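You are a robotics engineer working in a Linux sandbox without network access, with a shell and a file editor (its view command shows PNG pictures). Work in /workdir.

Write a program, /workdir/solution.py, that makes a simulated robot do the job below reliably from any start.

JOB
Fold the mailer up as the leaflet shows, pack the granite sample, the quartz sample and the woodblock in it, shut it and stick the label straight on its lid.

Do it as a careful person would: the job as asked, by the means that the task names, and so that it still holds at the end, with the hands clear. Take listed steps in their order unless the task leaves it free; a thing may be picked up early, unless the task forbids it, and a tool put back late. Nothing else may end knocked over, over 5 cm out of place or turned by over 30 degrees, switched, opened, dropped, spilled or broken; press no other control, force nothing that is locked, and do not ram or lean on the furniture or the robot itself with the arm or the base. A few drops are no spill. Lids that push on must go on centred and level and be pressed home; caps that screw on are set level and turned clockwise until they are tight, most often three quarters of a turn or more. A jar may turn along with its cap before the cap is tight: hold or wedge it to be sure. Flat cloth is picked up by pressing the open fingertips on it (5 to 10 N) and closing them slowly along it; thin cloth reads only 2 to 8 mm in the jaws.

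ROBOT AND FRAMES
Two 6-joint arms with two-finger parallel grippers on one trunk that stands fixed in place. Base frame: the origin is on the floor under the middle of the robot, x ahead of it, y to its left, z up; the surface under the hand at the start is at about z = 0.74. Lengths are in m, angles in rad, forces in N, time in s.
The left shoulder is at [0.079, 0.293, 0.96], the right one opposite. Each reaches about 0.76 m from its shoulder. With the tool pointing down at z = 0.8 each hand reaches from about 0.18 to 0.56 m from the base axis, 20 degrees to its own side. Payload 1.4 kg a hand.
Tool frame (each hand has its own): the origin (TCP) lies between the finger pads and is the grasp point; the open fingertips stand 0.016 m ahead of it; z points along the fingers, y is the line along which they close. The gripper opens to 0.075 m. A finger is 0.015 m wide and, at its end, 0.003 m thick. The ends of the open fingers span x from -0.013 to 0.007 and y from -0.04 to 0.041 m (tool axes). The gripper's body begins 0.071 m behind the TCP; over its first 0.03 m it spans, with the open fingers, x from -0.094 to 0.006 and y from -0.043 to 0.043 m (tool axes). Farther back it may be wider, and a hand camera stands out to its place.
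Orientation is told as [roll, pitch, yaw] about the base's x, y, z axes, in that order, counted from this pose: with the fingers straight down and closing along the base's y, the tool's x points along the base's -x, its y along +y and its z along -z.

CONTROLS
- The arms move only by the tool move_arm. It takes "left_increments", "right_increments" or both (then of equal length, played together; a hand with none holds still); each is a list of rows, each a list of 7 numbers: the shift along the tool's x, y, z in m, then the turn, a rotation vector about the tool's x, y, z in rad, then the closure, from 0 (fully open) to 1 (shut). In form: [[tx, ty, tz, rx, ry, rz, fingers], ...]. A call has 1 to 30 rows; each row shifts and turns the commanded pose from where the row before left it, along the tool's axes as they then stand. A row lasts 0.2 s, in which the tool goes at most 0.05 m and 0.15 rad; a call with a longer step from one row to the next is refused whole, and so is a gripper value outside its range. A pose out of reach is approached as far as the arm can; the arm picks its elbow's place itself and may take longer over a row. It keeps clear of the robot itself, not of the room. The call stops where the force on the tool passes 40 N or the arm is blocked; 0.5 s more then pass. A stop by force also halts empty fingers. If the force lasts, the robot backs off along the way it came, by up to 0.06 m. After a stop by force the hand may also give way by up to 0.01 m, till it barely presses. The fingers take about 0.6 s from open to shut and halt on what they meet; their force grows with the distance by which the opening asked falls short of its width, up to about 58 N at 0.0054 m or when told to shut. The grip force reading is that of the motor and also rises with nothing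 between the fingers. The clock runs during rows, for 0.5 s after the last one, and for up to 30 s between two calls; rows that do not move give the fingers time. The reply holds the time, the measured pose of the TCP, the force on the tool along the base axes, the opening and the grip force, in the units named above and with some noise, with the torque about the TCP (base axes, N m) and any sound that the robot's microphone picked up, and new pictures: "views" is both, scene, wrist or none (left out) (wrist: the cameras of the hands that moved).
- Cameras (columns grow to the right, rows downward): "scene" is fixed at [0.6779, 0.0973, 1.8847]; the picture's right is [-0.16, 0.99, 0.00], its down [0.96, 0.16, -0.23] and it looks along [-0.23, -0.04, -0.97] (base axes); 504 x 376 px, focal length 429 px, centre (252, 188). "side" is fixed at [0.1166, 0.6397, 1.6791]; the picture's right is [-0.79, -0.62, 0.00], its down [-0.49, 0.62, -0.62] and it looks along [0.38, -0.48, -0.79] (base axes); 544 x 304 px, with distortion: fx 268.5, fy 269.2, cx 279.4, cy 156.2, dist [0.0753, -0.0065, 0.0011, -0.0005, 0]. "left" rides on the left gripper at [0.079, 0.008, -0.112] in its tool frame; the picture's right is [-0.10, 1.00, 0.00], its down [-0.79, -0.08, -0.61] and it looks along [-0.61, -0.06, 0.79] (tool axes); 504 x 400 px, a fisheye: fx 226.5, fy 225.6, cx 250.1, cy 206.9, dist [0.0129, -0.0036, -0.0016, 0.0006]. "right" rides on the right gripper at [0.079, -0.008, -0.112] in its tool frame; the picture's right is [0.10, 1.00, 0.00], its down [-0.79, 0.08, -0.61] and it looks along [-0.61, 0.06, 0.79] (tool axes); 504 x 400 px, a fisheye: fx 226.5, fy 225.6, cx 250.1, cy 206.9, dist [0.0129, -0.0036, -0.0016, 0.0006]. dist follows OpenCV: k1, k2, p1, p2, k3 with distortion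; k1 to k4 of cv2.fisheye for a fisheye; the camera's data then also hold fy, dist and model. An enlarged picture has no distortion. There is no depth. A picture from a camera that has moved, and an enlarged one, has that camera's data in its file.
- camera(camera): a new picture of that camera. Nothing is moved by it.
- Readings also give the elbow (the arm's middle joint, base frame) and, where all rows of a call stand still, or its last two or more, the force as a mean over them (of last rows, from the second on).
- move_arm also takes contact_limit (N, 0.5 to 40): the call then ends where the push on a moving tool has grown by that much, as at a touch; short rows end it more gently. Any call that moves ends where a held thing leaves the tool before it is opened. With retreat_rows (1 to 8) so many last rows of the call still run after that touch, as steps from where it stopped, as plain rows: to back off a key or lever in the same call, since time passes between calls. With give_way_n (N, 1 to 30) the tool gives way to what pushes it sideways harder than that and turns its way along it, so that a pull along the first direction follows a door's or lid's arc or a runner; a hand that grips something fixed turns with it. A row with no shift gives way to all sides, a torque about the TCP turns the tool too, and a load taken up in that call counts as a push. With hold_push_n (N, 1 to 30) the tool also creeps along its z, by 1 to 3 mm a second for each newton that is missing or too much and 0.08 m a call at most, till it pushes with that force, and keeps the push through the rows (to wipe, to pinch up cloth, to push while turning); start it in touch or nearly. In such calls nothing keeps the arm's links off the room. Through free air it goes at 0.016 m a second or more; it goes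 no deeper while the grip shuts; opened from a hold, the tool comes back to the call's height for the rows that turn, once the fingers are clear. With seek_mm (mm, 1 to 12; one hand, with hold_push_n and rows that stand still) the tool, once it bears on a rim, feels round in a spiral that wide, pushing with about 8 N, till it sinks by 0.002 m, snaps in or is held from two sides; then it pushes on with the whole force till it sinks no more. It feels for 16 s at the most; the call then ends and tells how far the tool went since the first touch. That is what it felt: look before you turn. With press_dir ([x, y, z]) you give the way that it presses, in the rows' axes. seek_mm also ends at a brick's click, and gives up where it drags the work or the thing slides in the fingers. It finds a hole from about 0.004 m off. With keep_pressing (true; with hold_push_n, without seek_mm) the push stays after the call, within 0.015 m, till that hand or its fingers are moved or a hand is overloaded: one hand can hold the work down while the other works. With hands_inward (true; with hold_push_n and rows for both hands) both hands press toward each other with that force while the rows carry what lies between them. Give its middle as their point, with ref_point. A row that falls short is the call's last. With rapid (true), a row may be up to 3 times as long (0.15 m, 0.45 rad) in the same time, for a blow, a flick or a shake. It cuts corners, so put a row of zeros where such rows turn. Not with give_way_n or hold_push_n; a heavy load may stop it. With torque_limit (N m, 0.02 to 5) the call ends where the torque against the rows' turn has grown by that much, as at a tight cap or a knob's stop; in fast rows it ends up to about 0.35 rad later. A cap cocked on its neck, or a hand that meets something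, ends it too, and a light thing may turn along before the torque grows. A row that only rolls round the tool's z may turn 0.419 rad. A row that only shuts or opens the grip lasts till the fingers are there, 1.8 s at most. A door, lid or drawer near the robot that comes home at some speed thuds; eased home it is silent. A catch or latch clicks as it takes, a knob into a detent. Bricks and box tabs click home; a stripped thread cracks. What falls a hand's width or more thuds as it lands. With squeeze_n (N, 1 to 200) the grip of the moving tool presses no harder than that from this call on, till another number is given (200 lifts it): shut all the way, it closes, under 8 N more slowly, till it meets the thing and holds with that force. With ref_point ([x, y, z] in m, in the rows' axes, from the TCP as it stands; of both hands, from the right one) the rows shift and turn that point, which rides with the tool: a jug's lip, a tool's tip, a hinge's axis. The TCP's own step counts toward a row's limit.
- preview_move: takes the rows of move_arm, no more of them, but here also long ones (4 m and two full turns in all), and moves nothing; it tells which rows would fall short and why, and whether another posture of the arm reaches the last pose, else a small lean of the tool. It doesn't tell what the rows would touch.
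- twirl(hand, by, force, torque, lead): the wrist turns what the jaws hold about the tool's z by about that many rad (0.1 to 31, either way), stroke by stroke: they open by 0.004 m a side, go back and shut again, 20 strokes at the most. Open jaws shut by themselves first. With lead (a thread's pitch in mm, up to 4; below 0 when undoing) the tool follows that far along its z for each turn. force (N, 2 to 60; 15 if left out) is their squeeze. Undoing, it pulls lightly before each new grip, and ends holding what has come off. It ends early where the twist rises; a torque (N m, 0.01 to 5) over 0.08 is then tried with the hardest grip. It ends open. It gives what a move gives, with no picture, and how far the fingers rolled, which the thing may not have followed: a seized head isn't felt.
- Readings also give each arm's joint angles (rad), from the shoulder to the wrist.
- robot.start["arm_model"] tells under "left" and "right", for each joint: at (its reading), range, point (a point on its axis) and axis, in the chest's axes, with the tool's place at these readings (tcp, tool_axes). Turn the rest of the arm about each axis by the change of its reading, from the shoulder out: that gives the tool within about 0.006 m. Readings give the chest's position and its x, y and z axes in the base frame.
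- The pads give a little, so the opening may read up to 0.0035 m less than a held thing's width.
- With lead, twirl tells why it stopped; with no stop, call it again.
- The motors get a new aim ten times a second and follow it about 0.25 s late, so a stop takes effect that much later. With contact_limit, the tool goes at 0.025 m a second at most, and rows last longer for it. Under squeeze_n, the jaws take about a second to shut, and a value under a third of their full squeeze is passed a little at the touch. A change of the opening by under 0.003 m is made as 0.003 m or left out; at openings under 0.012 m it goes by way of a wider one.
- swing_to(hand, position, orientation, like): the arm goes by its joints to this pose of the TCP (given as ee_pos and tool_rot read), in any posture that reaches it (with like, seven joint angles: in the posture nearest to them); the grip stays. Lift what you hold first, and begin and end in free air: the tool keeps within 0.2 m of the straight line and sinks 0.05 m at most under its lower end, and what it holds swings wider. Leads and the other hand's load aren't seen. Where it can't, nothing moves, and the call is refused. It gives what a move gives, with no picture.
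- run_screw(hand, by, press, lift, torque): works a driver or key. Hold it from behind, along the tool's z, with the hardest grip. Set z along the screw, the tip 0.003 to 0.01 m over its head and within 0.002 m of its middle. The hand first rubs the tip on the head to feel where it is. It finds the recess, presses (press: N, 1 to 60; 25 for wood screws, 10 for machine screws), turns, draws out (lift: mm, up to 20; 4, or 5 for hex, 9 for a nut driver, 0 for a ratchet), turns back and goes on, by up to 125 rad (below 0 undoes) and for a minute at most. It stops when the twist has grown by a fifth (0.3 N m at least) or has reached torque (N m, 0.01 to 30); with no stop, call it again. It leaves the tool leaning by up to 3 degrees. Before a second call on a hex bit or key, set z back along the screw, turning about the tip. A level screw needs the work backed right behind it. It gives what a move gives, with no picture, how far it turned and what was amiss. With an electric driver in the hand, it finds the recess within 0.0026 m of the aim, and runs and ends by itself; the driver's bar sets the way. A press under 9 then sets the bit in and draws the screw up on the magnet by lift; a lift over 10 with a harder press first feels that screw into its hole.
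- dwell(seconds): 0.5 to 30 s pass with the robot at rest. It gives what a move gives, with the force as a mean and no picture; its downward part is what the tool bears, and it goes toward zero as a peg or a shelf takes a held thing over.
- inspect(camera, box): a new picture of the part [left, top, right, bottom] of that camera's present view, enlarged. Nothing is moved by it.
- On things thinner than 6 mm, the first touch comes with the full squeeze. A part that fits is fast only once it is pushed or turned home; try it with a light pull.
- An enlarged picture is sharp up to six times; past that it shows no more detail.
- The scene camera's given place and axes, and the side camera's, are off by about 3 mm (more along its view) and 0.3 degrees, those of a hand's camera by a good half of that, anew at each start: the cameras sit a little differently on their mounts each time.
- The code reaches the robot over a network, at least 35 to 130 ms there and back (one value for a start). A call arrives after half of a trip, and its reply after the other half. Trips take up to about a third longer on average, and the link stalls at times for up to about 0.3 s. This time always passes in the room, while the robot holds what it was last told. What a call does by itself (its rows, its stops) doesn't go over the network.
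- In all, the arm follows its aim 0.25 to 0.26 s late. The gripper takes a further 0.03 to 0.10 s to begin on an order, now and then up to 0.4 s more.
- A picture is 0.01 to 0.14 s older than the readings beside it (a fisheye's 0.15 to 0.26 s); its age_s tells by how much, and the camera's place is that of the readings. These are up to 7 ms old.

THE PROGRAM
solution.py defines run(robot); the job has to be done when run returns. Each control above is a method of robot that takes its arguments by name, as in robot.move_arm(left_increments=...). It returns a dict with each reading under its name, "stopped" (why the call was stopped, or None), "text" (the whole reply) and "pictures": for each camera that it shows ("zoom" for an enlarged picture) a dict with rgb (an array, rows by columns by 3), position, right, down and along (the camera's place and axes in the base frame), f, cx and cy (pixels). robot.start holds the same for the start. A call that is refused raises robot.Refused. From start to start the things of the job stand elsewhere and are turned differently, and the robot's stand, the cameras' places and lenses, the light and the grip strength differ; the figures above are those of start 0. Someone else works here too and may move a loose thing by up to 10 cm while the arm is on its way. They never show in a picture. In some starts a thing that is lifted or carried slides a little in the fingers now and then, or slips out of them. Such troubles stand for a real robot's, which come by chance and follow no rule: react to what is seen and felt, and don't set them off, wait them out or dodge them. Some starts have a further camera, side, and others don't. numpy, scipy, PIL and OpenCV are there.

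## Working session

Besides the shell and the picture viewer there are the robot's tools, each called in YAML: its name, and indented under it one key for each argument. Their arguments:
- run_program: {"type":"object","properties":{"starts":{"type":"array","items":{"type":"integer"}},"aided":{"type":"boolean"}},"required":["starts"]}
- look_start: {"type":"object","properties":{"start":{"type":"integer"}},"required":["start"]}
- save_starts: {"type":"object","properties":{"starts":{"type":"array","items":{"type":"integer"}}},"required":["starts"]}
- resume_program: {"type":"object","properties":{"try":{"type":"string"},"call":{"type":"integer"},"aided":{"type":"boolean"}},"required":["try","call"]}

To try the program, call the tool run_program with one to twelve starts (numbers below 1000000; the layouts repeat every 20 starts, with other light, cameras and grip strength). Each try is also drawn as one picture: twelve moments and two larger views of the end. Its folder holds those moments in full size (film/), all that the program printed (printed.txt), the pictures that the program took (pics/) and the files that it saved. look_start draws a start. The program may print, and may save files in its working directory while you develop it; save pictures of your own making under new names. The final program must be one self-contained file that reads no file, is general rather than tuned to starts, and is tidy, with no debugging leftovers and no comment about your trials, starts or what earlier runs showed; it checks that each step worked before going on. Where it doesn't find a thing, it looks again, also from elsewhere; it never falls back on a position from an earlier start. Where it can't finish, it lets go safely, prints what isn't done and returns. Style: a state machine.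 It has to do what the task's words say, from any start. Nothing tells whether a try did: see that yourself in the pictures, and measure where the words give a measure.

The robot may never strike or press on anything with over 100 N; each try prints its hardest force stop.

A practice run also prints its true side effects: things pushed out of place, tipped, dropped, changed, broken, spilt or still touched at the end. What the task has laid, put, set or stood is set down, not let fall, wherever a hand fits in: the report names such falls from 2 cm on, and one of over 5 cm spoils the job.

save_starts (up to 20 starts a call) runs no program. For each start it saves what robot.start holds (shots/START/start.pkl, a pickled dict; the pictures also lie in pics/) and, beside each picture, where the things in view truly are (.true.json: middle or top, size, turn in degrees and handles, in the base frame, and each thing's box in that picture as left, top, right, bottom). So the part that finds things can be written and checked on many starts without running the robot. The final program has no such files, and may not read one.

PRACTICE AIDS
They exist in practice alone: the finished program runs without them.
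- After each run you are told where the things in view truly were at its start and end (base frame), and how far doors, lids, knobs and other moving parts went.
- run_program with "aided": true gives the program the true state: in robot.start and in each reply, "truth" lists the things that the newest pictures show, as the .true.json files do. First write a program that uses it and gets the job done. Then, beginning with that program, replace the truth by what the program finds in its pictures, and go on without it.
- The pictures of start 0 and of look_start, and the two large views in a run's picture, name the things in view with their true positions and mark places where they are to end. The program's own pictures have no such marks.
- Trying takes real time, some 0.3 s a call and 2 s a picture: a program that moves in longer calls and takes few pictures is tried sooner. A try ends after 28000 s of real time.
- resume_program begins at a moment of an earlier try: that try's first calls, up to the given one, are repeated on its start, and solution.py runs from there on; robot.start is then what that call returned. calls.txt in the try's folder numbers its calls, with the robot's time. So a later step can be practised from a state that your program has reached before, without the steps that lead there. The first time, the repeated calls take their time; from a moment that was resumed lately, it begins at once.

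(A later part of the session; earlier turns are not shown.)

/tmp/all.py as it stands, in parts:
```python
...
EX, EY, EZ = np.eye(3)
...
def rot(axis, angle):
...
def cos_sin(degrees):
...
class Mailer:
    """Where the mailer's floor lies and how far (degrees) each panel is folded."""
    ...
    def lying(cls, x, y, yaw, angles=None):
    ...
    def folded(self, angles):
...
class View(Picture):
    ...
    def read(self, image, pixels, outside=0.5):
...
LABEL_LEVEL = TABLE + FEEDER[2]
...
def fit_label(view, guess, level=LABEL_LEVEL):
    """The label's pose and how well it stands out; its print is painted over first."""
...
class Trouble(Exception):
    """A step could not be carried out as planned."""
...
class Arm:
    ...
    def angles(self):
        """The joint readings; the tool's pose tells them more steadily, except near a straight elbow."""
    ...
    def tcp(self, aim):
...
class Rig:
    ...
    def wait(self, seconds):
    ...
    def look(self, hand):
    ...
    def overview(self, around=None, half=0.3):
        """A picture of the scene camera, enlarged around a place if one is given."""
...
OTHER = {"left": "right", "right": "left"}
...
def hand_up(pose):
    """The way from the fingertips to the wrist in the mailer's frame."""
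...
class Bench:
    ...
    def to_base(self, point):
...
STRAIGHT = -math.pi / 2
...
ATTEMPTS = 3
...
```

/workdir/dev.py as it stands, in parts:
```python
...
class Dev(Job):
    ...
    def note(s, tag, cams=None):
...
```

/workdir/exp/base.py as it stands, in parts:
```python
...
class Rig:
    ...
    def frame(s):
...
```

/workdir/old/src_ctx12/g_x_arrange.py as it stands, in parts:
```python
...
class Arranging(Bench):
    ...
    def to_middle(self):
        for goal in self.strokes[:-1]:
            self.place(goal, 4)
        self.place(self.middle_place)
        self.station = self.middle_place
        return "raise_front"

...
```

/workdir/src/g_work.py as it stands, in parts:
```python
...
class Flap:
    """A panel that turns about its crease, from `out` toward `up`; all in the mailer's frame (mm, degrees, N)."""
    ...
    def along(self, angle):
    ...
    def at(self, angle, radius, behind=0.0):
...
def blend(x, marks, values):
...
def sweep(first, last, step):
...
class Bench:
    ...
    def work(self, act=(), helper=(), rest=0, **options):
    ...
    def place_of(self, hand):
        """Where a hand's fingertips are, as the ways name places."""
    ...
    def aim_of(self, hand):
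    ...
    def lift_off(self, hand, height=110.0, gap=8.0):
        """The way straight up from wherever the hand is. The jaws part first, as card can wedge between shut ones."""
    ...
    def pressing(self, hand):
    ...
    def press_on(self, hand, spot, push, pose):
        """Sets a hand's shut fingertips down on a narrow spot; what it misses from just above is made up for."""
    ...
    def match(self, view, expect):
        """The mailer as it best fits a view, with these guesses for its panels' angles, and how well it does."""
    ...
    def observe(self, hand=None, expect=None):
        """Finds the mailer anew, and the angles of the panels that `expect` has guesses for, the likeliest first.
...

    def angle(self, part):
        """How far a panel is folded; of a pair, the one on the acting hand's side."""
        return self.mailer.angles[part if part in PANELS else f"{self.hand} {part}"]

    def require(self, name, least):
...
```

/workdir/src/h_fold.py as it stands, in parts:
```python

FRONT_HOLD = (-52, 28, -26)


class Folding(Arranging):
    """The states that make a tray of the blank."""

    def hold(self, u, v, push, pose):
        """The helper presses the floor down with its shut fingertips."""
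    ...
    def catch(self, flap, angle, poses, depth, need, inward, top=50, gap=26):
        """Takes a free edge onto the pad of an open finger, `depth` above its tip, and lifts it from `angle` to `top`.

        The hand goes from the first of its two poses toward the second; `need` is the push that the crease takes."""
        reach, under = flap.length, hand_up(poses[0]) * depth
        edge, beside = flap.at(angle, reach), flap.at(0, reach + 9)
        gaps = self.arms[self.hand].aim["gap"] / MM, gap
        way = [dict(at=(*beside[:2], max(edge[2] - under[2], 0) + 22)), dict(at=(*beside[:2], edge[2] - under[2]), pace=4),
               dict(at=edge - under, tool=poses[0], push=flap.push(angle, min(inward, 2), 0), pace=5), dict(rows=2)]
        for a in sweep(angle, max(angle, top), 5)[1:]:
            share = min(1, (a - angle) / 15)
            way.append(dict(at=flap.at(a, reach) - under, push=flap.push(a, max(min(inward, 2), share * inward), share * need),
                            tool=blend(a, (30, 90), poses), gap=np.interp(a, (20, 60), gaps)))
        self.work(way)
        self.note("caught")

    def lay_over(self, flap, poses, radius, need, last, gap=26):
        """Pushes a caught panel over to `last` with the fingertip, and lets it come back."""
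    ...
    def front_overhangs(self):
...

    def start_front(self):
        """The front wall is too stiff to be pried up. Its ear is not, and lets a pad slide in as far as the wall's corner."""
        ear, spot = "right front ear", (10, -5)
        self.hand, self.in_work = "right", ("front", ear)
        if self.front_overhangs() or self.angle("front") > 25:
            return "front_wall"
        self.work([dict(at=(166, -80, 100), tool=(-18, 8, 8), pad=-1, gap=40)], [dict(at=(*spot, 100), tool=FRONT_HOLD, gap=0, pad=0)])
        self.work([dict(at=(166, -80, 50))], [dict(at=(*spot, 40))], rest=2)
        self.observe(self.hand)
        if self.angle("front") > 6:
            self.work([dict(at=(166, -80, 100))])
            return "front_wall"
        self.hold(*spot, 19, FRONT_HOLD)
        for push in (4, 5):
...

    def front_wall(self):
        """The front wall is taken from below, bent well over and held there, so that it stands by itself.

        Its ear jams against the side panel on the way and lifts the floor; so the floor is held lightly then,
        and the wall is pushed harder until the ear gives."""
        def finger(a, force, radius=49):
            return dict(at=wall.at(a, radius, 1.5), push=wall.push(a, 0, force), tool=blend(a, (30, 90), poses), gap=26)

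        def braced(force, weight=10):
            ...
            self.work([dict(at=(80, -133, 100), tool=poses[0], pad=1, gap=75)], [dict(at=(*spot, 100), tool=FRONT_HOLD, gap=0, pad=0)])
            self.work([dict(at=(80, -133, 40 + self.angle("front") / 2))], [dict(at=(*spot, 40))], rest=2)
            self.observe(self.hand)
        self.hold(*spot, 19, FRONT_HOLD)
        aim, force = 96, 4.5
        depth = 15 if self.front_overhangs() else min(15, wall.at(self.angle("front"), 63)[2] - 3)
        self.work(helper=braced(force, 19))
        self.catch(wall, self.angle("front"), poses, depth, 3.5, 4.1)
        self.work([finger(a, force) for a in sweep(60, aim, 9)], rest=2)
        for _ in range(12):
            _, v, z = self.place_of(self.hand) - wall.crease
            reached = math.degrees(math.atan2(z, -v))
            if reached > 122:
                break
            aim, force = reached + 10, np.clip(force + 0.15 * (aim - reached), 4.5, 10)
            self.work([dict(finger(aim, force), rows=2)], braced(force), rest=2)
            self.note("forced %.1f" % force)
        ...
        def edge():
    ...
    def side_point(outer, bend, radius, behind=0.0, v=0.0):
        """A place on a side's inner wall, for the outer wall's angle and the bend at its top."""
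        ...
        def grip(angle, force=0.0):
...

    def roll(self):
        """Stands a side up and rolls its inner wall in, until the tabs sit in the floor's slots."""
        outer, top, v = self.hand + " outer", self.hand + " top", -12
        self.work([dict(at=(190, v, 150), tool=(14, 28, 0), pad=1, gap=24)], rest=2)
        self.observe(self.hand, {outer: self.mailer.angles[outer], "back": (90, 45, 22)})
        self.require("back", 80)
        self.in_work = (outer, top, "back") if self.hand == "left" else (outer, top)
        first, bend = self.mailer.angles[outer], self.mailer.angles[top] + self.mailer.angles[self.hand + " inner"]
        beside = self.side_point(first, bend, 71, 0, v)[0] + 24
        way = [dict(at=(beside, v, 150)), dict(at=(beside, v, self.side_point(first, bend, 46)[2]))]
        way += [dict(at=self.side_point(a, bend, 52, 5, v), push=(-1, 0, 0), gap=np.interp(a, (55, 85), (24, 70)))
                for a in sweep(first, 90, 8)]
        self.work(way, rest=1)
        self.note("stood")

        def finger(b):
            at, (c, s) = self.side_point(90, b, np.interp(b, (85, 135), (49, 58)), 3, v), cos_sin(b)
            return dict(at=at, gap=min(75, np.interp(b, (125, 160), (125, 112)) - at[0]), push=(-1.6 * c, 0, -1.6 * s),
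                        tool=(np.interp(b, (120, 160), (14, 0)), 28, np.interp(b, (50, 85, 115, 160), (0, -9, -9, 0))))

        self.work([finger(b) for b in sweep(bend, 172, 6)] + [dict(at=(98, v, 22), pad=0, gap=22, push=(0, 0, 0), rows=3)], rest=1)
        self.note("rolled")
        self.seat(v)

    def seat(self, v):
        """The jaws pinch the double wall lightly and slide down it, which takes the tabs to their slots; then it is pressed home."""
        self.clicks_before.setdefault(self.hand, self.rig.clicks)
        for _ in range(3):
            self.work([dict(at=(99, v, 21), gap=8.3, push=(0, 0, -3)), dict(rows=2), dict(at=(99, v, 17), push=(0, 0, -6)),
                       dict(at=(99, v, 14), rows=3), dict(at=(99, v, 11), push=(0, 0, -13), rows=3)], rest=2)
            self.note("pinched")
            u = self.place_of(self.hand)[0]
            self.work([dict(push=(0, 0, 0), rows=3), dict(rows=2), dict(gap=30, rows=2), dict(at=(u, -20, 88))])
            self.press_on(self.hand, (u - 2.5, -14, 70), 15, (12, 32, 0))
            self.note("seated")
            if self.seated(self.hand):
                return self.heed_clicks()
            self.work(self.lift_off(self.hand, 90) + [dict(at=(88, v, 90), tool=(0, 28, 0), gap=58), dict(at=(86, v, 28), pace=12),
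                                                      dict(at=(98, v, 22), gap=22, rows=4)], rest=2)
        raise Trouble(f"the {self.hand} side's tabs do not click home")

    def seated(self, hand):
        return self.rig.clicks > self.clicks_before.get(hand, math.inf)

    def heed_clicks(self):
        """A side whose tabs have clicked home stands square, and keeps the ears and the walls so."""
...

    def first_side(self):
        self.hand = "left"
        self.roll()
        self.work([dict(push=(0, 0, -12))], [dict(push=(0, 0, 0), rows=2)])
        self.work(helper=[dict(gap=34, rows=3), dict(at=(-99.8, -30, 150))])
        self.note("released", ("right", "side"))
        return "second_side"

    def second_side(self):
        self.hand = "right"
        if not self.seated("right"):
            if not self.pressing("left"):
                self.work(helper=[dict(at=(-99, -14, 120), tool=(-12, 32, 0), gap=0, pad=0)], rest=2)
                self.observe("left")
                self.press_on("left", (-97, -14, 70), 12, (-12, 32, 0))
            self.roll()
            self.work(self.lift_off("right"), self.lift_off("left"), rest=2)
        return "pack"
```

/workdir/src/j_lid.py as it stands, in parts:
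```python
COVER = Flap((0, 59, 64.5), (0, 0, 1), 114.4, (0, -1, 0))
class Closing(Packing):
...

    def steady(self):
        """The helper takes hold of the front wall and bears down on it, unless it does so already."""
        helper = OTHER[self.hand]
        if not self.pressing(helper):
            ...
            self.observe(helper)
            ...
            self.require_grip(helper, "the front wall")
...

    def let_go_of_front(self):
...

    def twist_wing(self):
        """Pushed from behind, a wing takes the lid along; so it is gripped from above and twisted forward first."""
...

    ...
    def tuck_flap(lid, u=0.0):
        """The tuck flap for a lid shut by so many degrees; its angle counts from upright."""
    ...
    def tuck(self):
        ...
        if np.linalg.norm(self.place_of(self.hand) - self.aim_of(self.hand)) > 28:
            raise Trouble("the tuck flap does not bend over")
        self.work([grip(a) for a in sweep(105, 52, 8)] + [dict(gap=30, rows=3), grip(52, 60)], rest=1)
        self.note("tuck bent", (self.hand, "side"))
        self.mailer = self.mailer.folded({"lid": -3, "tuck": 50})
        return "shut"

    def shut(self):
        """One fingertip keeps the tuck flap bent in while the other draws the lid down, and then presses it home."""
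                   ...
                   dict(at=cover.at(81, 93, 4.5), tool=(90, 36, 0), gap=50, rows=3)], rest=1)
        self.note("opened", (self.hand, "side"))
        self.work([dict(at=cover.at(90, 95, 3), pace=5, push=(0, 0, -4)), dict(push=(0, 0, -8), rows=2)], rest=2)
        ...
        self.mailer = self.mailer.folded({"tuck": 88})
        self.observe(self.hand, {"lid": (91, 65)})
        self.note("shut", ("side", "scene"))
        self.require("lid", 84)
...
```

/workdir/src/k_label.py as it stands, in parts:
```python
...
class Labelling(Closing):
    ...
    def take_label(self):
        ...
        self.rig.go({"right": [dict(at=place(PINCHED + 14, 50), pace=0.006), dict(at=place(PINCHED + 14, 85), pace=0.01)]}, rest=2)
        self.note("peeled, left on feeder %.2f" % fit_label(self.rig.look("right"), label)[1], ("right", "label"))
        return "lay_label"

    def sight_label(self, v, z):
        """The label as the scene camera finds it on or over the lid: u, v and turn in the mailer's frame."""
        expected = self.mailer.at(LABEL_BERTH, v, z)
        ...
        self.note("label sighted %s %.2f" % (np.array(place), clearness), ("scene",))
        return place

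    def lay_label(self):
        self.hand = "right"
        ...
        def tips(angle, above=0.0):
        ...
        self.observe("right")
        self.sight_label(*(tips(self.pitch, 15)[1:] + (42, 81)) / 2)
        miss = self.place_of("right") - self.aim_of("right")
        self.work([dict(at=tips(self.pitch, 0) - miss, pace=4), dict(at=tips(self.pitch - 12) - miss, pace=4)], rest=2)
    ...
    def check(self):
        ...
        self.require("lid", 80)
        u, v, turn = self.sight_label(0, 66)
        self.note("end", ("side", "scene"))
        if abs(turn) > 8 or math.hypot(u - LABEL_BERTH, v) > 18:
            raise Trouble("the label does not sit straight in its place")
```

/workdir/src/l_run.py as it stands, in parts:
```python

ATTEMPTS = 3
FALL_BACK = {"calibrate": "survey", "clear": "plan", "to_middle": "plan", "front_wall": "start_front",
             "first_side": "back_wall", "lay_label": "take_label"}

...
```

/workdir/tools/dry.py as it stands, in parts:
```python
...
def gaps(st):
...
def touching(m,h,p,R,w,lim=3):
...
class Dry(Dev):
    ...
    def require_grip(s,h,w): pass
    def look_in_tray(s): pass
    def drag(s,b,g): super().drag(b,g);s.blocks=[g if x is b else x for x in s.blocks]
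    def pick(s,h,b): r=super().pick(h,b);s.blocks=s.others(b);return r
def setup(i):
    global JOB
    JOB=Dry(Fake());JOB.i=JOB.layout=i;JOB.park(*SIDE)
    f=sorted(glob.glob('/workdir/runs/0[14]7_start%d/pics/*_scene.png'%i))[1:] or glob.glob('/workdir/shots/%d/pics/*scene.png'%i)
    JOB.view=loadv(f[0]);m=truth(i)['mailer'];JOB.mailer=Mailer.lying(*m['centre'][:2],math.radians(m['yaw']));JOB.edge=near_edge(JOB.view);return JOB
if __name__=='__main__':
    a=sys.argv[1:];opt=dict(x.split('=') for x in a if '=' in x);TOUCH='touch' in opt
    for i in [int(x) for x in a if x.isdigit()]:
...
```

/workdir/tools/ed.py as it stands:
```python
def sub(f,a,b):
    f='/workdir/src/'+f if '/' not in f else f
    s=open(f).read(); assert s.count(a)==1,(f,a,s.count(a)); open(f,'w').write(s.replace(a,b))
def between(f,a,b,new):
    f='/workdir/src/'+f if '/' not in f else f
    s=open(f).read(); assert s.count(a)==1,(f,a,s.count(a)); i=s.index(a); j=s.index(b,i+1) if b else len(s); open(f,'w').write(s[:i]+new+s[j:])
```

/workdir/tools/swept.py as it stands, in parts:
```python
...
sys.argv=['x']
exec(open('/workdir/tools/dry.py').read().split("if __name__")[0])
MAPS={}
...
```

```bash
cd /workdir; cp -r src old/src_ctx14; cat > /tmp/e1.py <<'EOF'
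exec(open('/workdir/tools/ed.py').read())
F='h_fold.py'
sub(F,'''FRONT_HOLD = (-52, 28, -26)
''','''FRONT_HOLD = (-52, 28, -26)
FRONT_WALL = Flap((80, -59, 1.5), (0, -1, 0), 63)
FRONT_POSES = [(92, 2, -19), (90, 35, -18)]
ROLL_V = -12
''')
sub(F,'''way = [dict(at=(*beside[:2], max(edge[2] - under[2], 0) + 22)), dict(at=(*beside[:2], edge[2] - under[2]), pace=4),
               dict(at=edge - under, tool=poses[0], push=flap.push(angle, min(inward, 2), 0), pace=5), dict(rows=2)]''',
'''way = [dict(at=(*beside[:2], max(edge[2] - under[2], 0) + 22), tool=poses[0]),
               dict(at=(*beside[:2], edge[2] - under[2]), pace=4),
               dict(at=edge - under, push=flap.push(angle, min(inward, 2), 0), pace=5), dict(rows=2)]''')
s=open('/workdir/src/'+F).read()
a,b=s.index('    def start_front'),s.index('    def front_wall')
s=s[:a]+s[a:b].replace('return "front_wall"','return "raise_front"')+s[b:]
open('/workdir/src/'+F,'w').write(s)
between(F,'    def front_wall(self):','        self.work([finger(a, force) for a in sweep(60, aim, 9)], rest=2)','''    def catch_front(self, spot):
        """The helper holds the floor down at a spot, and the front wall is taken from below."""
        self.hand, self.in_work = "right", ("front",)
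        self.work(helper=[dict(at=(*spot, max(self.aim_of("left")[2], 40)), tool=FRONT_HOLD, gap=0, pad=0)])
        if self.aim_of("right")[2] > 60:
            self.work([dict(at=(80, -133, 100), tool=FRONT_POSES[0], pad=1, gap=75)])
            self.work([dict(at=(80, -133, 40 + self.angle("front") / 2))], [dict(at=(*spot, 40))], rest=2)
            self.observe(self.hand)
        self.hold(*spot, 19, FRONT_HOLD)
        self.work(helper=[dict(push=(0, -3, -19), rows=2)])
        depth = 15 if self.front_overhangs() else min(15, FRONT_WALL.at(self.angle("front"), 63)[2] - 3)
        self.catch(FRONT_WALL, self.angle("front"), FRONT_POSES, depth, 3.5, 4.1)

    def raise_front(self):
        """The front wall is bent part of the way, with the floor held close to it."""
        if self.angle("front") < 25:
            self.catch_front((25, -8))
            self.lay_over(FRONT_WALL, FRONT_POSES, 49, 3.7, 78)
            self.observe(self.hand, {"front": (36, 10), "right front ear": self.mailer.angles["right front ear"]})
            self.work(helper=self.lift_off("left", 40, 0))
            self.require("front", 20)
        return "front_wall"

    def front_wall(self):
        """The front wall is bent well over and held there, so that it stands by itself.

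        Its ear jams against the side panel on the way and lifts the floor; so the floor is held lightly then,
        and the wall is pushed harder until the ear gives."""
        def finger(a, force, radius=49):
            return dict(at=wall.at(a, radius, 1.5), push=wall.push(a, 0, force), tool=blend(a, (30, 90), FRONT_POSES), gap=26)

        def braced(force, weight=10):
            return [dict(push=(0, -0.7 * force, -weight), rows=2)]

        wall, aim, force = FRONT_WALL, 96, 4.5
        self.catch_front((37, 30))
''')
between(F,'    def roll(self):','    def seated(self, hand):','''    def roll(self):
        """Stands a side up and rolls its inner wall in, until the tabs click into the floor's slots."""
        outer = self.hand + " outer"
        self.work([dict(at=(190, ROLL_V, 150), tool=(14, 28, 0), pad=1, gap=24)], rest=2)
        self.observe(self.hand, {outer: self.angle("outer"), "back": (90, 45, 22)})
        self.require("back", 80)
        self.in_work = (outer, self.hand + " top", "back") if self.hand == "left" else (outer, self.hand + " top")
        self.clicks_before.setdefault(self.hand, self.rig.clicks)
        for _ in range(4):
            bend = self.angle("top") + self.angle("inner")
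            if bend < 70:
                self.stand_open_side(bend)
                self.roll_in((bend, max(bend + 15, 35), 85, 135), 52)
            else:
                self.stand_rolled_side()
                self.roll_in((112, 118, 125, 150), 28)
            self.seat()
            if self.seated(self.hand):
                return self.heed_clicks()
        raise Trouble(f"the {self.hand} side's tabs do not click home")

    def stand_open_side(self, bend):
        """The back of the inner finger pushes a side upright by its inner wall."""
        first = self.angle("outer")
        beside = self.side_point(first, bend, 71)[0] + 24
        way = [dict(at=(beside, ROLL_V, 150)), dict(at=(beside, ROLL_V, self.side_point(first, bend, 46)[2]))]
        way += [dict(at=self.side_point(a, bend, 52, 5, ROLL_V), push=(-1, 0, 0), gap=np.interp(a, (55, 85), (24, 70)))
                for a in sweep(first, 90, 8)]
        self.work(way, rest=1)
        self.note("stood")

    def stand_rolled_side(self):
        """The outer finger pushes a side that has sprung open upright, while the inner one passes over it."""
        wall, first = Flap((103.3, ROLL_V, 1.5), (1, 0, 0), 63), min(self.angle("outer"), 85)
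        beside = wall.at(first, 63)[0] + 16
        way = [dict(at=(beside, ROLL_V, 100), tool=(0, 26, 38), pad=-1, gap=60), dict(at=(beside, ROLL_V, wall.at(first, 54)[2]), pace=10)]
        way += [dict(at=wall.at(a, 54, 1.5), push=wall.push(a, 0, 1.5)) for a in sweep(first, 92, 8)]
        self.work(way + [dict(at=wall.at(92, 57, 1.5), tool=(0, 28, 0), gap=36, rows=6)], rest=1)
        self.note("stood again")

    def roll_in(self, marks, first_radius):
        """The inner fingertip folds the inner wall down. It pushes close to the top, so that both creases there bend."""
        def finger(b):
            radius = np.interp(b, marks, (first_radius, 28, 28, 58))
            at, force, (c, s) = self.side_point(90, b, radius, 3, ROLL_V), np.interp(radius, (28, 58), (3.2, 1.6)), cos_sin(b)
            return dict(at=at, pad=1, gap=min(75, np.interp(b, (125, 160), (125, 112)) - at[0]),
                        push=(-force * c, 0, -force * s - 1.2 * (marks[0] < b < 70)), rows=1 + (b < marks[1] + 3),
                        tool=(np.interp(b, (120, 160), (14, 0)), 28, np.interp(b, (50, 85, 115, 160), (0, -9, -9, 0))))

        for first, last in ((marks[0], marks[2]), (marks[2] + 5, 172)):
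            self.work([finger(b) for b in sweep(first, last, 6)])
            self.note("rolling")
        self.work([dict(at=(98, ROLL_V, 22), pad=0, gap=22, push=(0, 0, 0), rows=3)], rest=1)
        self.note("rolled")

    def seat(self):
        """The jaws pinch the double wall lightly and slide down it, which takes the tabs to their slots; then it is pressed home."""
        outer, top, inner = (f"{self.hand} {part}" for part in ("outer", "top", "inner"))
        self.work([dict(at=(99, ROLL_V, 21), gap=8.3, push=(0, 0, -3)), dict(rows=2), dict(at=(99, ROLL_V, 17), push=(0, 0, -6)),
                   dict(at=(99, ROLL_V, 14), rows=3), dict(at=(99, ROLL_V, 11), push=(0, 0, -13), rows=3)], rest=2)
        self.note("pinched")
        u = self.place_of(self.hand)[0]
        if not self.seated(self.hand):
            self.rig.wait(6)
        self.work([dict(push=(0, 0, 0), rows=3), dict(rows=2), dict(gap=30, rows=2), dict(at=(u, -20, 88))], rest=2)
        if self.seated(self.hand):
            return
        self.mailer = self.mailer.folded({top: 60, self.hand + " front ear": 89, self.hand + " back ear": 89})
        standing = self.glance({outer: (90, 52, 15), inner: (100, 70)})[outer]
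        self.mailer = self.mailer.folded({outer: standing, top: 38, inner: 82})
        self.note("let go %.0f" % standing)
        if standing > 75:
            self.press_on(self.hand, (u - 4.5, -14, 69), 5, (90, -3, -22))
            for push in (15, 22):
                if not self.seated(self.hand) and self.place_of(self.hand)[2] > 61:
                    self.work([dict(push=(0, 0, -push), rows=3)], rest=2)
                    self.note("pressed %d" % push)
            self.work(self.lift_off(self.hand, 100))

''')
between(F,'    def first_side(self):',None,'''    def first_side(self):
        self.hand = "left"
        self.roll()
        self.work(self.lift_off("left", 120), [dict(push=(0, 0, 0), rows=2)])
        self.work(helper=[dict(gap=34, rows=3), dict(at=(-99.8, -30, 150))])
        self.note("released", ("right", "side"))
        return "second_side"

    def second_side(self):
        self.hand, pose = "right", (-15, 20, 0)
        if not self.seated("right"):
            self.work(helper=[dict(at=(-58, -8, 120), tool=pose, gap=0, pad=0)], rest=2)
            self.observe("left")
            self.hold(-58, -8, 14, pose)
            self.roll()
            self.work(self.lift_off("right"), self.lift_off("left"), rest=2)
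        return "pack"
''')
sub('g_work.py','''    def angle(self, part):''','''    def glance(self, expect):
        """The angles of some panels as the acting hand sees them from close by; the mailer's place is left as it is."""
        return self.match(self.rig.look(self.hand), expect)[1].angles

    def angle(self, part):''')
sub('l_run.py','"front_wall": "start_front",','"raise_front": "start_front",\n             "front_wall": "start_front",')
sub('l_run.py','"start_front",\n             "first_side"','"start_front", "first_side"')
sub('l_run.py','ATTEMPTS = 3','ATTEMPTS = 4')
J='j_lid.py'
sub(J,'''            raise Trouble("the tuck flap does not bend over")
        self.work([grip(a) for a in sweep(105, 52, 8)] + [dict(gap=30, rows=3), grip(52, 60)], rest=1)
        self.note("tuck bent", (self.hand, "side"))
        self.mailer = self.mailer.folded({"lid": -3, "tuck": 50})
''','''            raise Trouble("the tuck flap does not bend over")
        self.rig.wait(10)
        self.work([grip(a) for a in sweep(105, 60, 8)] + [dict(gap=30, rows=3), grip(60, 60)], rest=1)
        self.note("tuck bent", (self.hand, "side"))
        self.mailer = self.mailer.folded({"lid": -5, "tuck": 59})
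''')
between(J,'    def shut(self):','''        self.note("opened", (self.hand, "side"))''','''    def astride(self, lid, tuck, gap=46, bending=2.6, closing=0.0, further=0.0):
        """The waypoint with one fingertip on the tuck flap and the other finger behind the lid."""
        flap, swing = self.tuck_flap(lid, 40), np.interp(lid, (5, 60), (-4, 28))
        radius = np.interp(lid, (10, 50, 70), (45, 43, 34)) + further
        return dict(at=flap.at(lid + tuck, radius, 1.5) + (0, 0, 3), tool=rot(EY, -math.radians(swing)) @ tool(90, 42), gap=gap, pad=1,
                    push=flap.push(lid + tuck, 0, bending) + COVER.push(lid, 0, closing), rows=3)

    def give_up_lid(self, why):
        """Lets the lid come back and takes the hand out of its way."""
        self.work([dict(push=(0, 0, 0), gap=72, rows=3), dict(at=(40, min(self.aim_of(self.hand)[1] + 20, 10), 240), pace=15)])
        raise Trouble(why)

    def bend_tuck_in(self, lid, tuck):
        """The fingertip lands on the tuck flap and pushes it down; the lid gives way a little meanwhile."""
        first = self.astride(lid, tuck, 68, 0, further=3)
        self.work([dict(first, at=first["at"] + (0, 0, 22))], rest=2)
        miss = (self.place_of(self.hand) - self.aim_of(self.hand)) * (0, 1, 0)
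        self.note("over", (self.hand, "side"))
        way = [first, self.astride(lid + 6, tuck + 13, 68, 2.2, further=3), self.astride(lid + 5, max(90, tuck + 25), 66, further=2),
               self.astride(lid + 4, 102, 64, further=1), self.astride(lid + 3, 114, 62)]
        self.work([dict(point, at=point["at"] - miss) for point in way], rest=2)
        bent = self.glance({"lid": (lid + 4, lid + 19), "tuck": (114, 85, 55)})["tuck"]
        self.note("pushed %.0f" % bent, (self.hand, "side"))
        if bent < 78 and self.place_of(self.hand)[2] > self.aim_of(self.hand)[2] + 8:
            self.give_up_lid("the fingertip has slid off the tuck flap")

    def draw_lid_down(self, start):
        """The jaws draw the lid down until the tuck flap is inside, pulling the harder the more they trail."""
        extra = 0.0
        for lid in (start + 8, *(a for a in (17, 26, 35, 44, 52, 59, 65, 70) if a > start + 12)):
            closing = np.interp(lid - max(start, 0), (10, 20, 35, 45), (1.6, 2.4, 3.0, 3.6)) + extra
            self.work([self.astride(lid, np.interp(lid, (35, 52, 62, 72), (109, 113, 113, 108)), closing=closing)], rest=1)
            self.note("pushed %d %.1f" % (lid, closing), (self.hand, "side") if lid in (35, 59, 70) else None)
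            lag = self.aim_of(self.hand) - self.place_of(self.hand)
            extra = np.clip(extra + 0.09 * lag @ COVER.along(lid + 70), -1, 2.5)
        if lag[2] < -11:
            self.give_up_lid("the tuck flap has come down on the front wall")

    def shut(self):
        """One fingertip keeps the tuck flap bent in while the other draws the lid down, and then presses it home."""
        self.hand, self.in_work = "right", ("lid", "tuck")
        cover = Flap(COVER.crease + (40, 0, 0), COVER.out, COVER.length, COVER.up)
        self.work([dict(at=(130, -10, 235), tool=(70, 45, 0))], self.let_go_of_front() if self.pressing("left") else (), rest=2)
        self.observe(self.hand, {"lid": (self.angle("lid"), 15, 30, 55), "tuck": 60})
        if self.angle("lid") > 45:
            raise Trouble("the lid hangs too low for its flap to be tucked in")
        self.bend_tuck_in(self.angle("lid"), self.angle("tuck"))
        self.draw_lid_down(self.angle("lid"))
        self.work([dict(at=cover.at(75, 88, 4.5), tool=rot(EY, -0.2) @ tool(90, 40), pad=-1, push=(0, -1, -3), rows=3),
                   dict(at=cover.at(81, 93, 4.5), tool=(90, 36, 0), gap=50, rows=3)], rest=1)
''')
sub(J,'''        self.observe(self.hand, {"lid": (91, 65)})
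        self.note("shut", ("side", "scene"))''','''        self.observe(self.hand, {"lid": (91, 65)})
        self.note("shut", ("side", "scene"))''')
EOF
python3 /tmp/e1.py; cat src/l_run.py | head -8; grep -n "start_front\|to_last_place" src/*.py; grep -n "def fit_label" -A32 src/d_u_things.py
```

```text
ATTEMPTS = 4
FALL_BACK = {"calibrate": "survey", "clear": "plan", "to_middle": "plan", "raise_front": "start_front",
             "front_wall": "start_front", "first_side": "back_wall", "lay_label": "take_label"}


class Job(Labelling):
src/g_x_arrange.py:317:        return "start_front"
src/g_x_arrange.py:319:    def to_last_place(self):
src/h_fold.py:67:    def start_front(self):
src/h_fold.py:232:        return "sides" if self.hand == "right" else "to_last_place"
src/l_run.py:4:FALL_BACK = {"calibrate": "survey", "clear": "plan", "to_middle": "plan", "raise_front": "start_front",
src/l_run.py:5:             "front_wall": "start_front", "first_side": "back_wall", "lay_label": "take_label"}
104:def fit_label(view, guess, level=LABEL_LEVEL):
105-    """The label's pose and how well it stands out; its print is painted over first."""
106-    width = np.linalg.norm(np.subtract(*view.project(np.r_[guess[:2], level] + [(0, 0, 0), (0.008, 0, 0)])))
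107-    white = cv2.morphologyEx(whiteness(view), cv2.MORPH_CLOSE, disc(width / 2))
108-    return fit_box(view, white, guess, LABEL, level)
109-
110-
111-def disc(radius):
112-    return cv2.getStructuringElement(cv2.MORPH_ELLIPSE, (2 * round(radius) + 1,) * 2)
113-
114-
115-def bulky(layer):
116-    """The cells of a map that belong to things much larger than a sample."""
117-    strange = (layer > 0.1).astype(np.uint8)
118-    return cv2.dilate(cv2.morphologyEx(strange, cv2.MORPH_OPEN, disc(0.044 / CELL)), disc(0.024 / CELL)) * strange > 0
119-
120-
121-def search_blocks(view, evidence, edge, count):
122-    """The poses of up to so many samples on the table."""
123-    layer = table_map(view, evidence, LOW, HIGH, CELL, TABLE + BLOCK[2] / 2)
124-    layer[bulky(layer)] = 0
125-    score, turn = best_places([layer], lambda o: [patch(o, BLOCK) - patch(o, BLOCK + 0.032, BLOCK + 0.012)],
126-                              np.radians(np.arange(0, 180, 12)))
127-    score[:round((edge - LOW[0]) / CELL)], found = 0, []
128-    while len(found) < count and score.max() > 1.2:
129-        guess = peak(score, turn)
130-        paint(score, (Box(guess, BLOCK + 0.03).corners[:, 1::-1] - LOW[::-1]) / CELL, 0)
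131-        block, clearness = fit_box(view, evidence, guess, BLOCK)
132-        if clearness > 0.5:
133-            found.append(block)
134-    return found
135-
136-
```

```bash
cd /workdir; cat > /tmp/e2.py <<'EOF'
exec(open('/workdir/tools/ed.py').read())
K='k_label.py'
sub(K,'''        self.note("peeled, left on feeder %.2f" % fit_label(self.rig.look("right"), label)[1], ("right", "label"))
''','''        self.note("peeled %.2f" % (arm.width * 1000), ("right", "label"))
        self.label = label
''')
sub(K,'''"""The label as the scene camera finds it on or over the lid: u, v and turn in the mailer's frame."""''',
'''"""The label as the scene camera finds it on or over the lid: u, v and turn in the mailer's frame, and how clearly."""''')
sub(K,'''        return place

''','''        return (*place, clearness)

    def label_left_behind(self):
        """How clearly a label shows on the feeder."""
        return fit_label(self.rig.overview(np.r_[self.label[:2], LABEL_LEVEL], 0.11), self.label)[1]

''')
sub(K,'''        self.sight_label(*(tips(self.pitch, 15)[1:] + (42, 81)) / 2)
''','''        carried, behind = self.sight_label(*(tips(self.pitch, 15)[1:] + (42, 81)) / 2)[3], self.label_left_behind()
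        self.note("left behind %.2f" % behind)
        if carried < 0.3 and behind > 0.65:
            raise Trouble("the label has stayed on the feeder")
''')
sub(K,'''        u, v, turn = self.sight_label(0, 66)
''','''        u, v, turn, clearness = self.sight_label(0, 66)
''')
sub(K,'''        if abs(turn) > 8 or''','''        if clearness < 0.5 or abs(turn) > 8 or''')
EOF
python3 /tmp/e2.py; python3 tools/build.py; (timeout 550 python3 tools/dry.py 2 touch=1 > /tmp/d2.txt 2>&1 &  timeout 550 python3 tools/dry.py 10 16 times=1 > /tmp/d10.txt 2>&1; wait); cut -c1-190 /tmp/d2.txt | grep -A100 "catch_front\|raise_front" | grep -i "catch\|raise_front\|front_wall\|roll\|seat\|side\b\|_side\|shut\|tuck\|lid_down\|TROUBLE\|Error" | head -60; cut -c1-400 /tmp/d10.txt
```

```text
   catch:1494<catch_front:1558 r n=20 r:fron=-3@14
   catch:1494<catch_front:1558 r n=19 r:fron=-4@16
   catch:1494<back_ear:1643 r n=23 r:rbe=-4@16
   catch:1494<back_ear:1643 l n=23 l:lbe=-4@16
   catch:1494<sides:1671 r n=31 r:ri=-5@20
   catch:1494<sides:1671 l n=31 l:li=-5@20
   stand_open_side:1770<roll:1753 l n=12 l:li=-4@4
   roll_in:1792<roll:1754 l n=15 l:lo=-1@14
   roll_in:1794<roll:1754 l n=4 l:lfe=0@2 l:lo=0@0
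   seat:1800<roll:1758 l n=12 l:lfe=-6@8 l:lo=1@10 l:lbe=2@10
   seat:1806<roll:1758 l n=12 l:lfe=-6@0 l:lbe=2@0 l:lo=-3@6
   first_side:1834 l n=5 r:rbe=-3@0
   first_side:1835 l n=7 r:rbe=0@0
   second_side:1842 r n=5 l:tuck=-3@2
   hold:1459<second_side:1844 r n=12 l:tuck=-4@2 l:lid=-4@8
   stand_open_side:1770<roll:1753 r n=12 r:ri=-4@4
   roll_in:1792<roll:1754 r n=15 r:ro=-1@14
   roll_in:1794<roll:1754 r n=4 r:rfe=0@2 r:ro=0@0
   seat:1800<roll:1758 r n=12 r:rfe=-6@6 r:ro=1@10 r:rbe=2@10
   seat:1806<roll:1758 r n=12 r:rfe=-6@0 r:rbe=2@0 r:ro=-3@6
   second_side:1846 r n=11 l:lid=-4@0 l:lt=1@4 l:li=1@4 l:tuck=-3@8
   park:1081<pack:1909 r n=14 l:tuck=-3@0
   tuck:2027 r n=25 r:tuck=-4@22
   tuck:2031 r n=22 r:tuck=-6@20 r:lid=-5@20 r:rw=-7@20
   tuck:2036 r n=13 r:lid=-5@0 r:tuck=-6@0 r:rw=-7@0
   shut:2083 r n=13 l:fron=-2@0
   bend_tuck_in:2061<shut:2087 r n=17 r:tuck=-2@2
   draw_lid_down:2072<shut:2088 r n=4 r:tuck=-5@2 r:lid=2@2
   draw_lid_down:2072<shut:2088 r n=4 r:tuck=-12@2
   draw_lid_down:2072<shut:2088 r n=4 r:tuck=-14@2
   draw_lid_down:2072<shut:2088 r n=4 r:tuck=-10@0
   shut:2089 r n=7 r:fron=2@0
TROUBLE take_label the label is no longer where it was
-- 10
   catch_front:1552<raise_front:1563 r n=11 hh=6@0 hh'=7@0
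   catch:1494<catch_front:1558 r n=25 hh=3@12
TROUBLE take_label the label is no longer where it was
plan 1, clear 14, clear 12, clear 0, to_middle 67, start_front 0, raise_front 23, front_wall 43, ears 46, ears 46, sides 33, sides 31, to_last_place 10, nudge_front 21, back_wall 29, first_side 25, second_side 28, pack 26, pack 25, pack 24, pack 0, wings 48, wings 41, tuck 24, shut 33 666
-- 16
TROUBLE take_label the label is no longer where it was
plan 1, clear 13, clear 0, to_middle 58, start_front 33, raise_front 15, front_wall 43, ears 46, ears 46, sides 33, sides 31, to_last_place 10, nudge_front 21, back_wall 29, first_side 25, second_side 28, pack 25, pack 26, pack 12, pack 24, pack 0, wings 48, wings 41, tuck 24, shut 33 682
```

```bash
cd /workdir; cat > /tmp/e3.py <<'EOF'
exec(open('/workdir/tools/ed.py').read())
F='h_fold.py';J='j_lid.py'
s=open('/workdir/src/'+J).read();a,b=s.index('    def steady'),s.index('    def twist_wing');blk=s[a:b]
open('/workdir/src/'+J,'w').write(s[:a]+s[b:])
between(F,'    def second_side(self):',None,blk+'''    def second_side(self):
        self.hand = "right"
        if not self.seated("right"):
            self.steady()
            self.roll()
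            self.work(self.lift_off("right"), self.let_go_of_front(), rest=2)
        return "pack"
''')
sub(F,'self.catch_front((25, -8))','self.catch_front((18, -8))')
EOF
python3 /tmp/e3.py; python3 tools/build.py
python3 - <<'EOF'
s=open('/workdir/tools/dry.py').read()
if 'def glance' not in s:
    s=s.replace("    def look_in_tray(s): pass\n","""    def look_in_tray(s): pass
    def glance(s,e):
        s.glances=getattr(s,'glances',0)+1
        return {k:(52 if 'outer' in k and s.glances%2 else v[0]) for k,v in e.items()}
    def seat(s):
        s.mute=True;c=s.rig.clicks;s.seats=getattr(s,'seats',0)+1;s.seated=lambda h:False
        super().seat();del s.seated;s.rig.clicks=c+1
        if s.seats%2: s.clicks_before[s.hand]=1e9
        else: s.clicks_before[s.hand]=0
""")
    open('/workdir/tools/dry.py','w').write(s)
EOF
(timeout 550 python3 tools/dry.py 2 touch=1 stop=wings > /tmp/d2.txt 2>&1 &  timeout 550 python3 tools/dry.py 10 1 7 stop=wings > /tmp/d10.txt 2>&1; wait); cut -c1-190 /tmp/d2.txt | grep -i "roll\|seat\|_side\|steady\|TROUBLE\|Error" | head -60; cut -c1-400 /tmp/d10.txt
```

```text
   stand_open_side:1770<roll:1753 l n=12 l:li=-4@4
   roll_in:1792<roll:1754 l n=15 l:lo=-1@14
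   roll_in:1794<roll:1754 l n=4 l:lfe=0@2 l:lo=0@0
   seat:1800<roll:1758 l n=12 l:lfe=-6@8 l:lo=1@10 l:lbe=2@10
   seat:1806<roll:1758 l n=12 l:lfe=-6@0 l:lbe=2@0 l:lo=-3@6
   stand_rolled_side:1779<roll:1756 l n=26 l:lo=-2@14 l:lt=-4@14 l:li=-4@14 l:lfe=0@20
   roll_in:1792<roll:1757 l n=7 l:li=-3@6
   roll_in:1792<roll:1757 l n=8 l:li=-10@6 l:lo=-3@7
   roll_in:1794<roll:1757 l n=4 l:lo=-2@0 l:li=-10@2
   seat:1800<roll:1758 l n=12 l:lfe=1@0 l:li=-12@10 l:lo=1@10 l:lbe=2@10
   seat:1806<roll:1758 l n=12 l:lfe=1@0 l:lbe=2@0 l:lo=-3@6 l:li=-12@0
   press_on:1070<seat:1814 l n=17 hh'=6@14
   press_on:1072<seat:1814 l n=8 hh'=4@2 l:lt=-2@2 l:li=-2@2 l:lo=1@2
   seat:1817<roll:1758 l n=5 hh'=4@0 l:lo=1@0 l:lt=-2@0 l:li=-2@0
   seat:1817<roll:1758 l n=5 hh'=4@0 l:lo=1@0 l:lt=-2@0 l:li=-2@0
   seat:1819<roll:1758 l n=8 hh'=4@0 l:lo=1@4 l:lt=-2@4 l:li=-2@4
   first_side:1834 l n=4 r:rbe=-3@0
   first_side:1835 l n=7 hh=7@4 hh'=7@4 r:rbe=0@0
   steady:1845<second_side:1856 r n=11 l:fron=-2@8
   steady:1847<second_side:1856 r n=3 l:fron=-2@0
   stand_open_side:1770<roll:1753 r n=12 r:ri=-4@4
   roll_in:1792<roll:1754 r n=15 r:ro=-1@14
   roll_in:1794<roll:1754 r n=4 r:rfe=0@2 r:ro=0@0
   seat:1800<roll:1758 r n=12 r:rfe=-6@6 r:ro=1@10 r:rbe=2@10
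   seat:1806<roll:1758 r n=12 r:rfe=-6@0 r:rbe=2@0 r:ro=-3@6
   stand_rolled_side:1779<roll:1756 r n=25 r:ro=-2@12 r:rt=-2@12 r:ri=-4@18 r:rfe=0@20
   roll_in:1792<roll:1757 r n=7 r:ri=-3@6
   roll_in:1792<roll:1757 r n=8 r:ri=-10@6 r:ro=-3@7
   roll_in:1794<roll:1757 r n=4 r:ro=-2@0 r:ri=-10@2
   seat:1800<roll:1758 r n=12 r:rfe=1@0 r:ri=-12@10 r:ro=1@10 r:rbe=2@10
   seat:1806<roll:1758 r n=12 r:rfe=1@0 r:rbe=2@0 r:ro=-3@6 r:ri=-12@0
   press_on:1072<seat:1814 r n=8 r:rt=-2@2 r:ri=-2@2 r:ro=1@2
   seat:1817<roll:1758 r n=5 r:ro=1@0 r:rt=-2@0 r:ri=-2@0
   seat:1817<roll:1758 r n=5 r:ro=1@0 r:rt=-2@0 r:ri=-2@0
   seat:1819<roll:1758 r n=8 r:ro=1@4 r:rt=-2@4 r:ri=-2@4
   second_side:1858 r n=13 l:fron=-2@0
-- 10
   catch:1494<catch_front:1558 r n=25 hh=3@12
   press_on:1072<seat:1814 l n=8 hh'=6@2
   seat:1817<roll:1758 l n=5 hh'=6@0
   seat:1817<roll:1758 l n=5 hh'=6@0
   seat:1819<roll:1758 l n=8 hh'=6@0
 594
-- 1
   press_on:1070<seat:1814 l n=17 hh'=6@14
   press_on:1072<seat:1814 l n=8 hh'=4@2
   seat:1817<roll:1758 l n=5 hh'=4@0
   seat:1817<roll:1758 l n=5 hh'=4@0
   seat:1819<roll:1758 l n=8 hh'=4@0
   first_side:1835 l n=7 hh=7@4 hh'=7@4
 566
-- 7
   press_on:1070<seat:1814 l n=17 hh'=6@14
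   press_on:1072<seat:1814 l n=8 hh'=4@2
   seat:1817<roll:1758 l n=5 hh'=4@0
   seat:1817<roll:1758 l n=5 hh'=4@0
   seat:1819<roll:1758 l n=8 hh'=4@0
   first_side:1835 l n=7 hh=7@4 hh'=7@4
 589
```

```bash
cd /workdir; cat > /tmp/k2.py <<'EOF'
import sys
sys.argv=['x']
exec(open('/workdir/tools/dry.py').read().split("if __name__")[0])
job=setup(2)
def st(hand,act,helper):
    job.hand=hand;out={}
    for h,pt in ((hand,act),(OTHER[hand],helper)):
        a=job.arms[h]; aim={**a.aim,'pad':0,**job.to_base(pt)}; out[h]=(*a.tcp(aim),aim['gap'])
    g=gaps(out);return ' '.join('%s=%.0f'%(k,g[k]) for k in ('hh','ml','mr','bodyl','bodyr'))
wall=Flap((99.8, 59, 1.5), (0, 1, 0), 63)
ear=dict(at=(-104,16,42),tool=(-2,45,0),gap=2.5)
for cy in (0.0,0.09):
    job.mailer=Mailer.lying(0.395,cy,STRAIGHT)
    for pose in ((90,-3,-22),(90,0,-22),(90,2,-22),(90,0,-14),(80,0,-20),(70,0,-18),(60,5,-15),(100,0,-20),(110,-5,-20),(120,-10,-18)):
        print(cy,pose,st('left',dict(at=(95,-14,69),tool=pose,gap=0),ear),touching(job.mailer.folded({'back':90}),'left',*job.arms['left'].tcp({**job.arms['left'].aim,'pad':0,**job.to_base(dict(at=(95,-14,69),tool=pose,gap=0))}),0,15))
for pose_,cx in ((0,0.395),):
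    job.mailer=Mailer.lying(cx,0.05,STRAIGHT)
    for spot in ((18,-8),(10,-5),(5,-5),(18,2),(10,4),(0,0)):
      for hp in ((-52,28,-26),(-52,34,-26)):
        print(spot,hp,[st('right',dict(at=FRONT_WALL.at(a,63)-hand_up(FRONT_POSES[0])*15,tool=blend(a,(30,90),FRONT_POSES),gap=np.interp(a,(20,60),(75,26)),pad=1),dict(at=(*spot,6),tool=hp,gap=0)).split()[0] for a in (0,20,35,50,70)])
EOF
python3 /tmp/k2.py
```

```text
0.0 (90, -3, -22) hh=7 ml=62 mr=40 bodyl=139 bodyr=71 {}
0.0 (90, 0, -22) hh=17 ml=60 mr=40 bodyl=140 bodyr=71 {}
0.0 (90, 2, -22) hh=24 ml=58 mr=40 bodyl=140 bodyr=71 {}
0.0 (90, 0, -14) hh=23 ml=54 mr=40 bodyl=153 bodyr=71 {}
0.0 (80, 0, -20) hh=9 ml=57 mr=40 bodyl=143 bodyr=71 {}
0.0 (70, 0, -18) hh=8 ml=51 mr=40 bodyl=147 bodyr=71 {}
0.0 (60, 5, -15) hh=28 ml=51 mr=40 bodyl=135 bodyr=71 {'l:lid': np.float64(5.679946001801294), 'l:tuck': np.float64(9.574349390630026)}
0.0 (100, 0, -20) hh=30 ml=57 mr=40 bodyl=128 bodyr=71 {}
0.0 (110, -5, -20) hh=27 ml=50 mr=40 bodyl=111 bodyr=71 {}
0.0 (120, -10, -18) hh=25 ml=40 mr=40 bodyl=99 bodyr=71 {}
0.09 (90, -3, -22) hh=10 ml=46 mr=57 bodyl=139 bodyr=71 {}
0.09 (90, 0, -22) hh=21 ml=44 mr=57 bodyl=140 bodyr=71 {}
0.09 (90, 2, -22) hh=28 ml=43 mr=57 bodyl=140 bodyr=71 {}
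0.09 (90, 0, -14) hh=30 ml=52 mr=57 bodyl=153 bodyr=71 {}
0.09 (80, 0, -20) hh=14 ml=50 mr=57 bodyl=143 bodyr=71 {}
0.09 (70, 0, -18) hh=16 ml=56 mr=57 bodyl=147 bodyr=71 {}
0.09 (60, 5, -15) hh=36 ml=57 mr=57 bodyl=135 bodyr=71 {'l:lid': np.float64(5.679946001801281), 'l:tuck': np.float64(9.574349390630026)}
0.09 (100, 0, -20) hh=34 ml=43 mr=57 bodyl=128 bodyr=71 {}
0.09 (110, -5, -20) hh=30 ml=37 mr=57 bodyl=111 bodyr=71 {}
0.09 (120, -10, -18) hh=27 ml=27 mr=57 bodyl=99 bodyr=71 {}
(18, -8) (-52, 28, -26) ['hh=12', 'hh=18', 'hh=32', 'hh=46', 'hh=53']
(18, -8) (-52, 34, -26) ['hh=12', 'hh=17', 'hh=31', 'hh=45', 'hh=51']
(10, -5) (-52, 28, -26) ['hh=17', 'hh=22', 'hh=38', 'hh=52', 'hh=59']
(10, -5) (-52, 34, -26) ['hh=17', 'hh=21', 'hh=36', 'hh=50', 'hh=57']
(5, -5) (-52, 28, -26) ['hh=19', 'hh=24', 'hh=39', 'hh=54', 'hh=88']
(5, -5) (-52, 34, -26) ['hh=19', 'hh=23', 'hh=37', 'hh=52', 'hh=58']
(18, 2) (-52, 28, -26) ['hh=20', 'hh=25', 'hh=40', 'hh=54', 'hh=83']
(18, 2) (-52, 34, -26) ['hh=20', 'hh=25', 'hh=39', 'hh=54', 'hh=59']
(10, 4) (-52, 28, -26) ['hh=25', 'hh=29', 'hh=45', 'hh=80', 'hh=90']
(10, 4) (-52, 34, -26) ['hh=25', 'hh=28', 'hh=44', 'hh=58', 'hh=93']
(0, 0) (-52, 28, -26) ['hh=26', 'hh=30', 'hh=45', 'hh=60', 'hh=95']
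(0, 0) (-52, 34, -26) ['hh=26', 'hh=29', 'hh=43', 'hh=57', 'hh=99']
```

```bash
cd /workdir; python3 - <<'EOF'
exec(open('/workdir/tools/ed.py').read())
sub('h_fold.py','(90, -3, -22)','(100, 0, -20)')
sub('h_fold.py','self.catch_front((18, -8))','self.catch_front((16, 2))')
EOF
python3 tools/build.py; timeout 550 python3 tools/dry.py 3 stop=take_label
```

```text
-- 3
   catch_front:1552<raise_front:1563 r n=12 hh=2@2 hh'=3@2
 663
```

```bash
cd /workdir; python3 - <<'EOF'
exec(open('/workdir/tools/ed.py').read())
between('h_fold.py','''        self.work(helper=[dict(at=(*spot, max(self.aim_of("left")[2], 40))''','''            self.observe(self.hand)
        self.hold(*spot, 19, FRONT_HOLD)
        self.work(helper=[dict(push=(0, -3''','''        over = [dict(at=(*spot, np.clip(self.aim_of("left")[2], 40, 100)), tool=FRONT_HOLD, gap=0, pad=0)]
        if self.aim_of("right")[2] < 60:
            self.work(helper=over)
        else:
            self.work([dict(at=(80, -133, 100), tool=FRONT_POSES[0], pad=1, gap=75)], over)
            self.work([dict(at=(80, -133, 40 + self.angle("front") / 2))], [dict(at=(*spot, 40))], rest=2)
''')
EOF
python3 tools/build.py; timeout 550 python3 tools/dry.py 3 10 2 stop=ears
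```

```text
-- 3
 94
-- 10
 159
-- 2
 108
```

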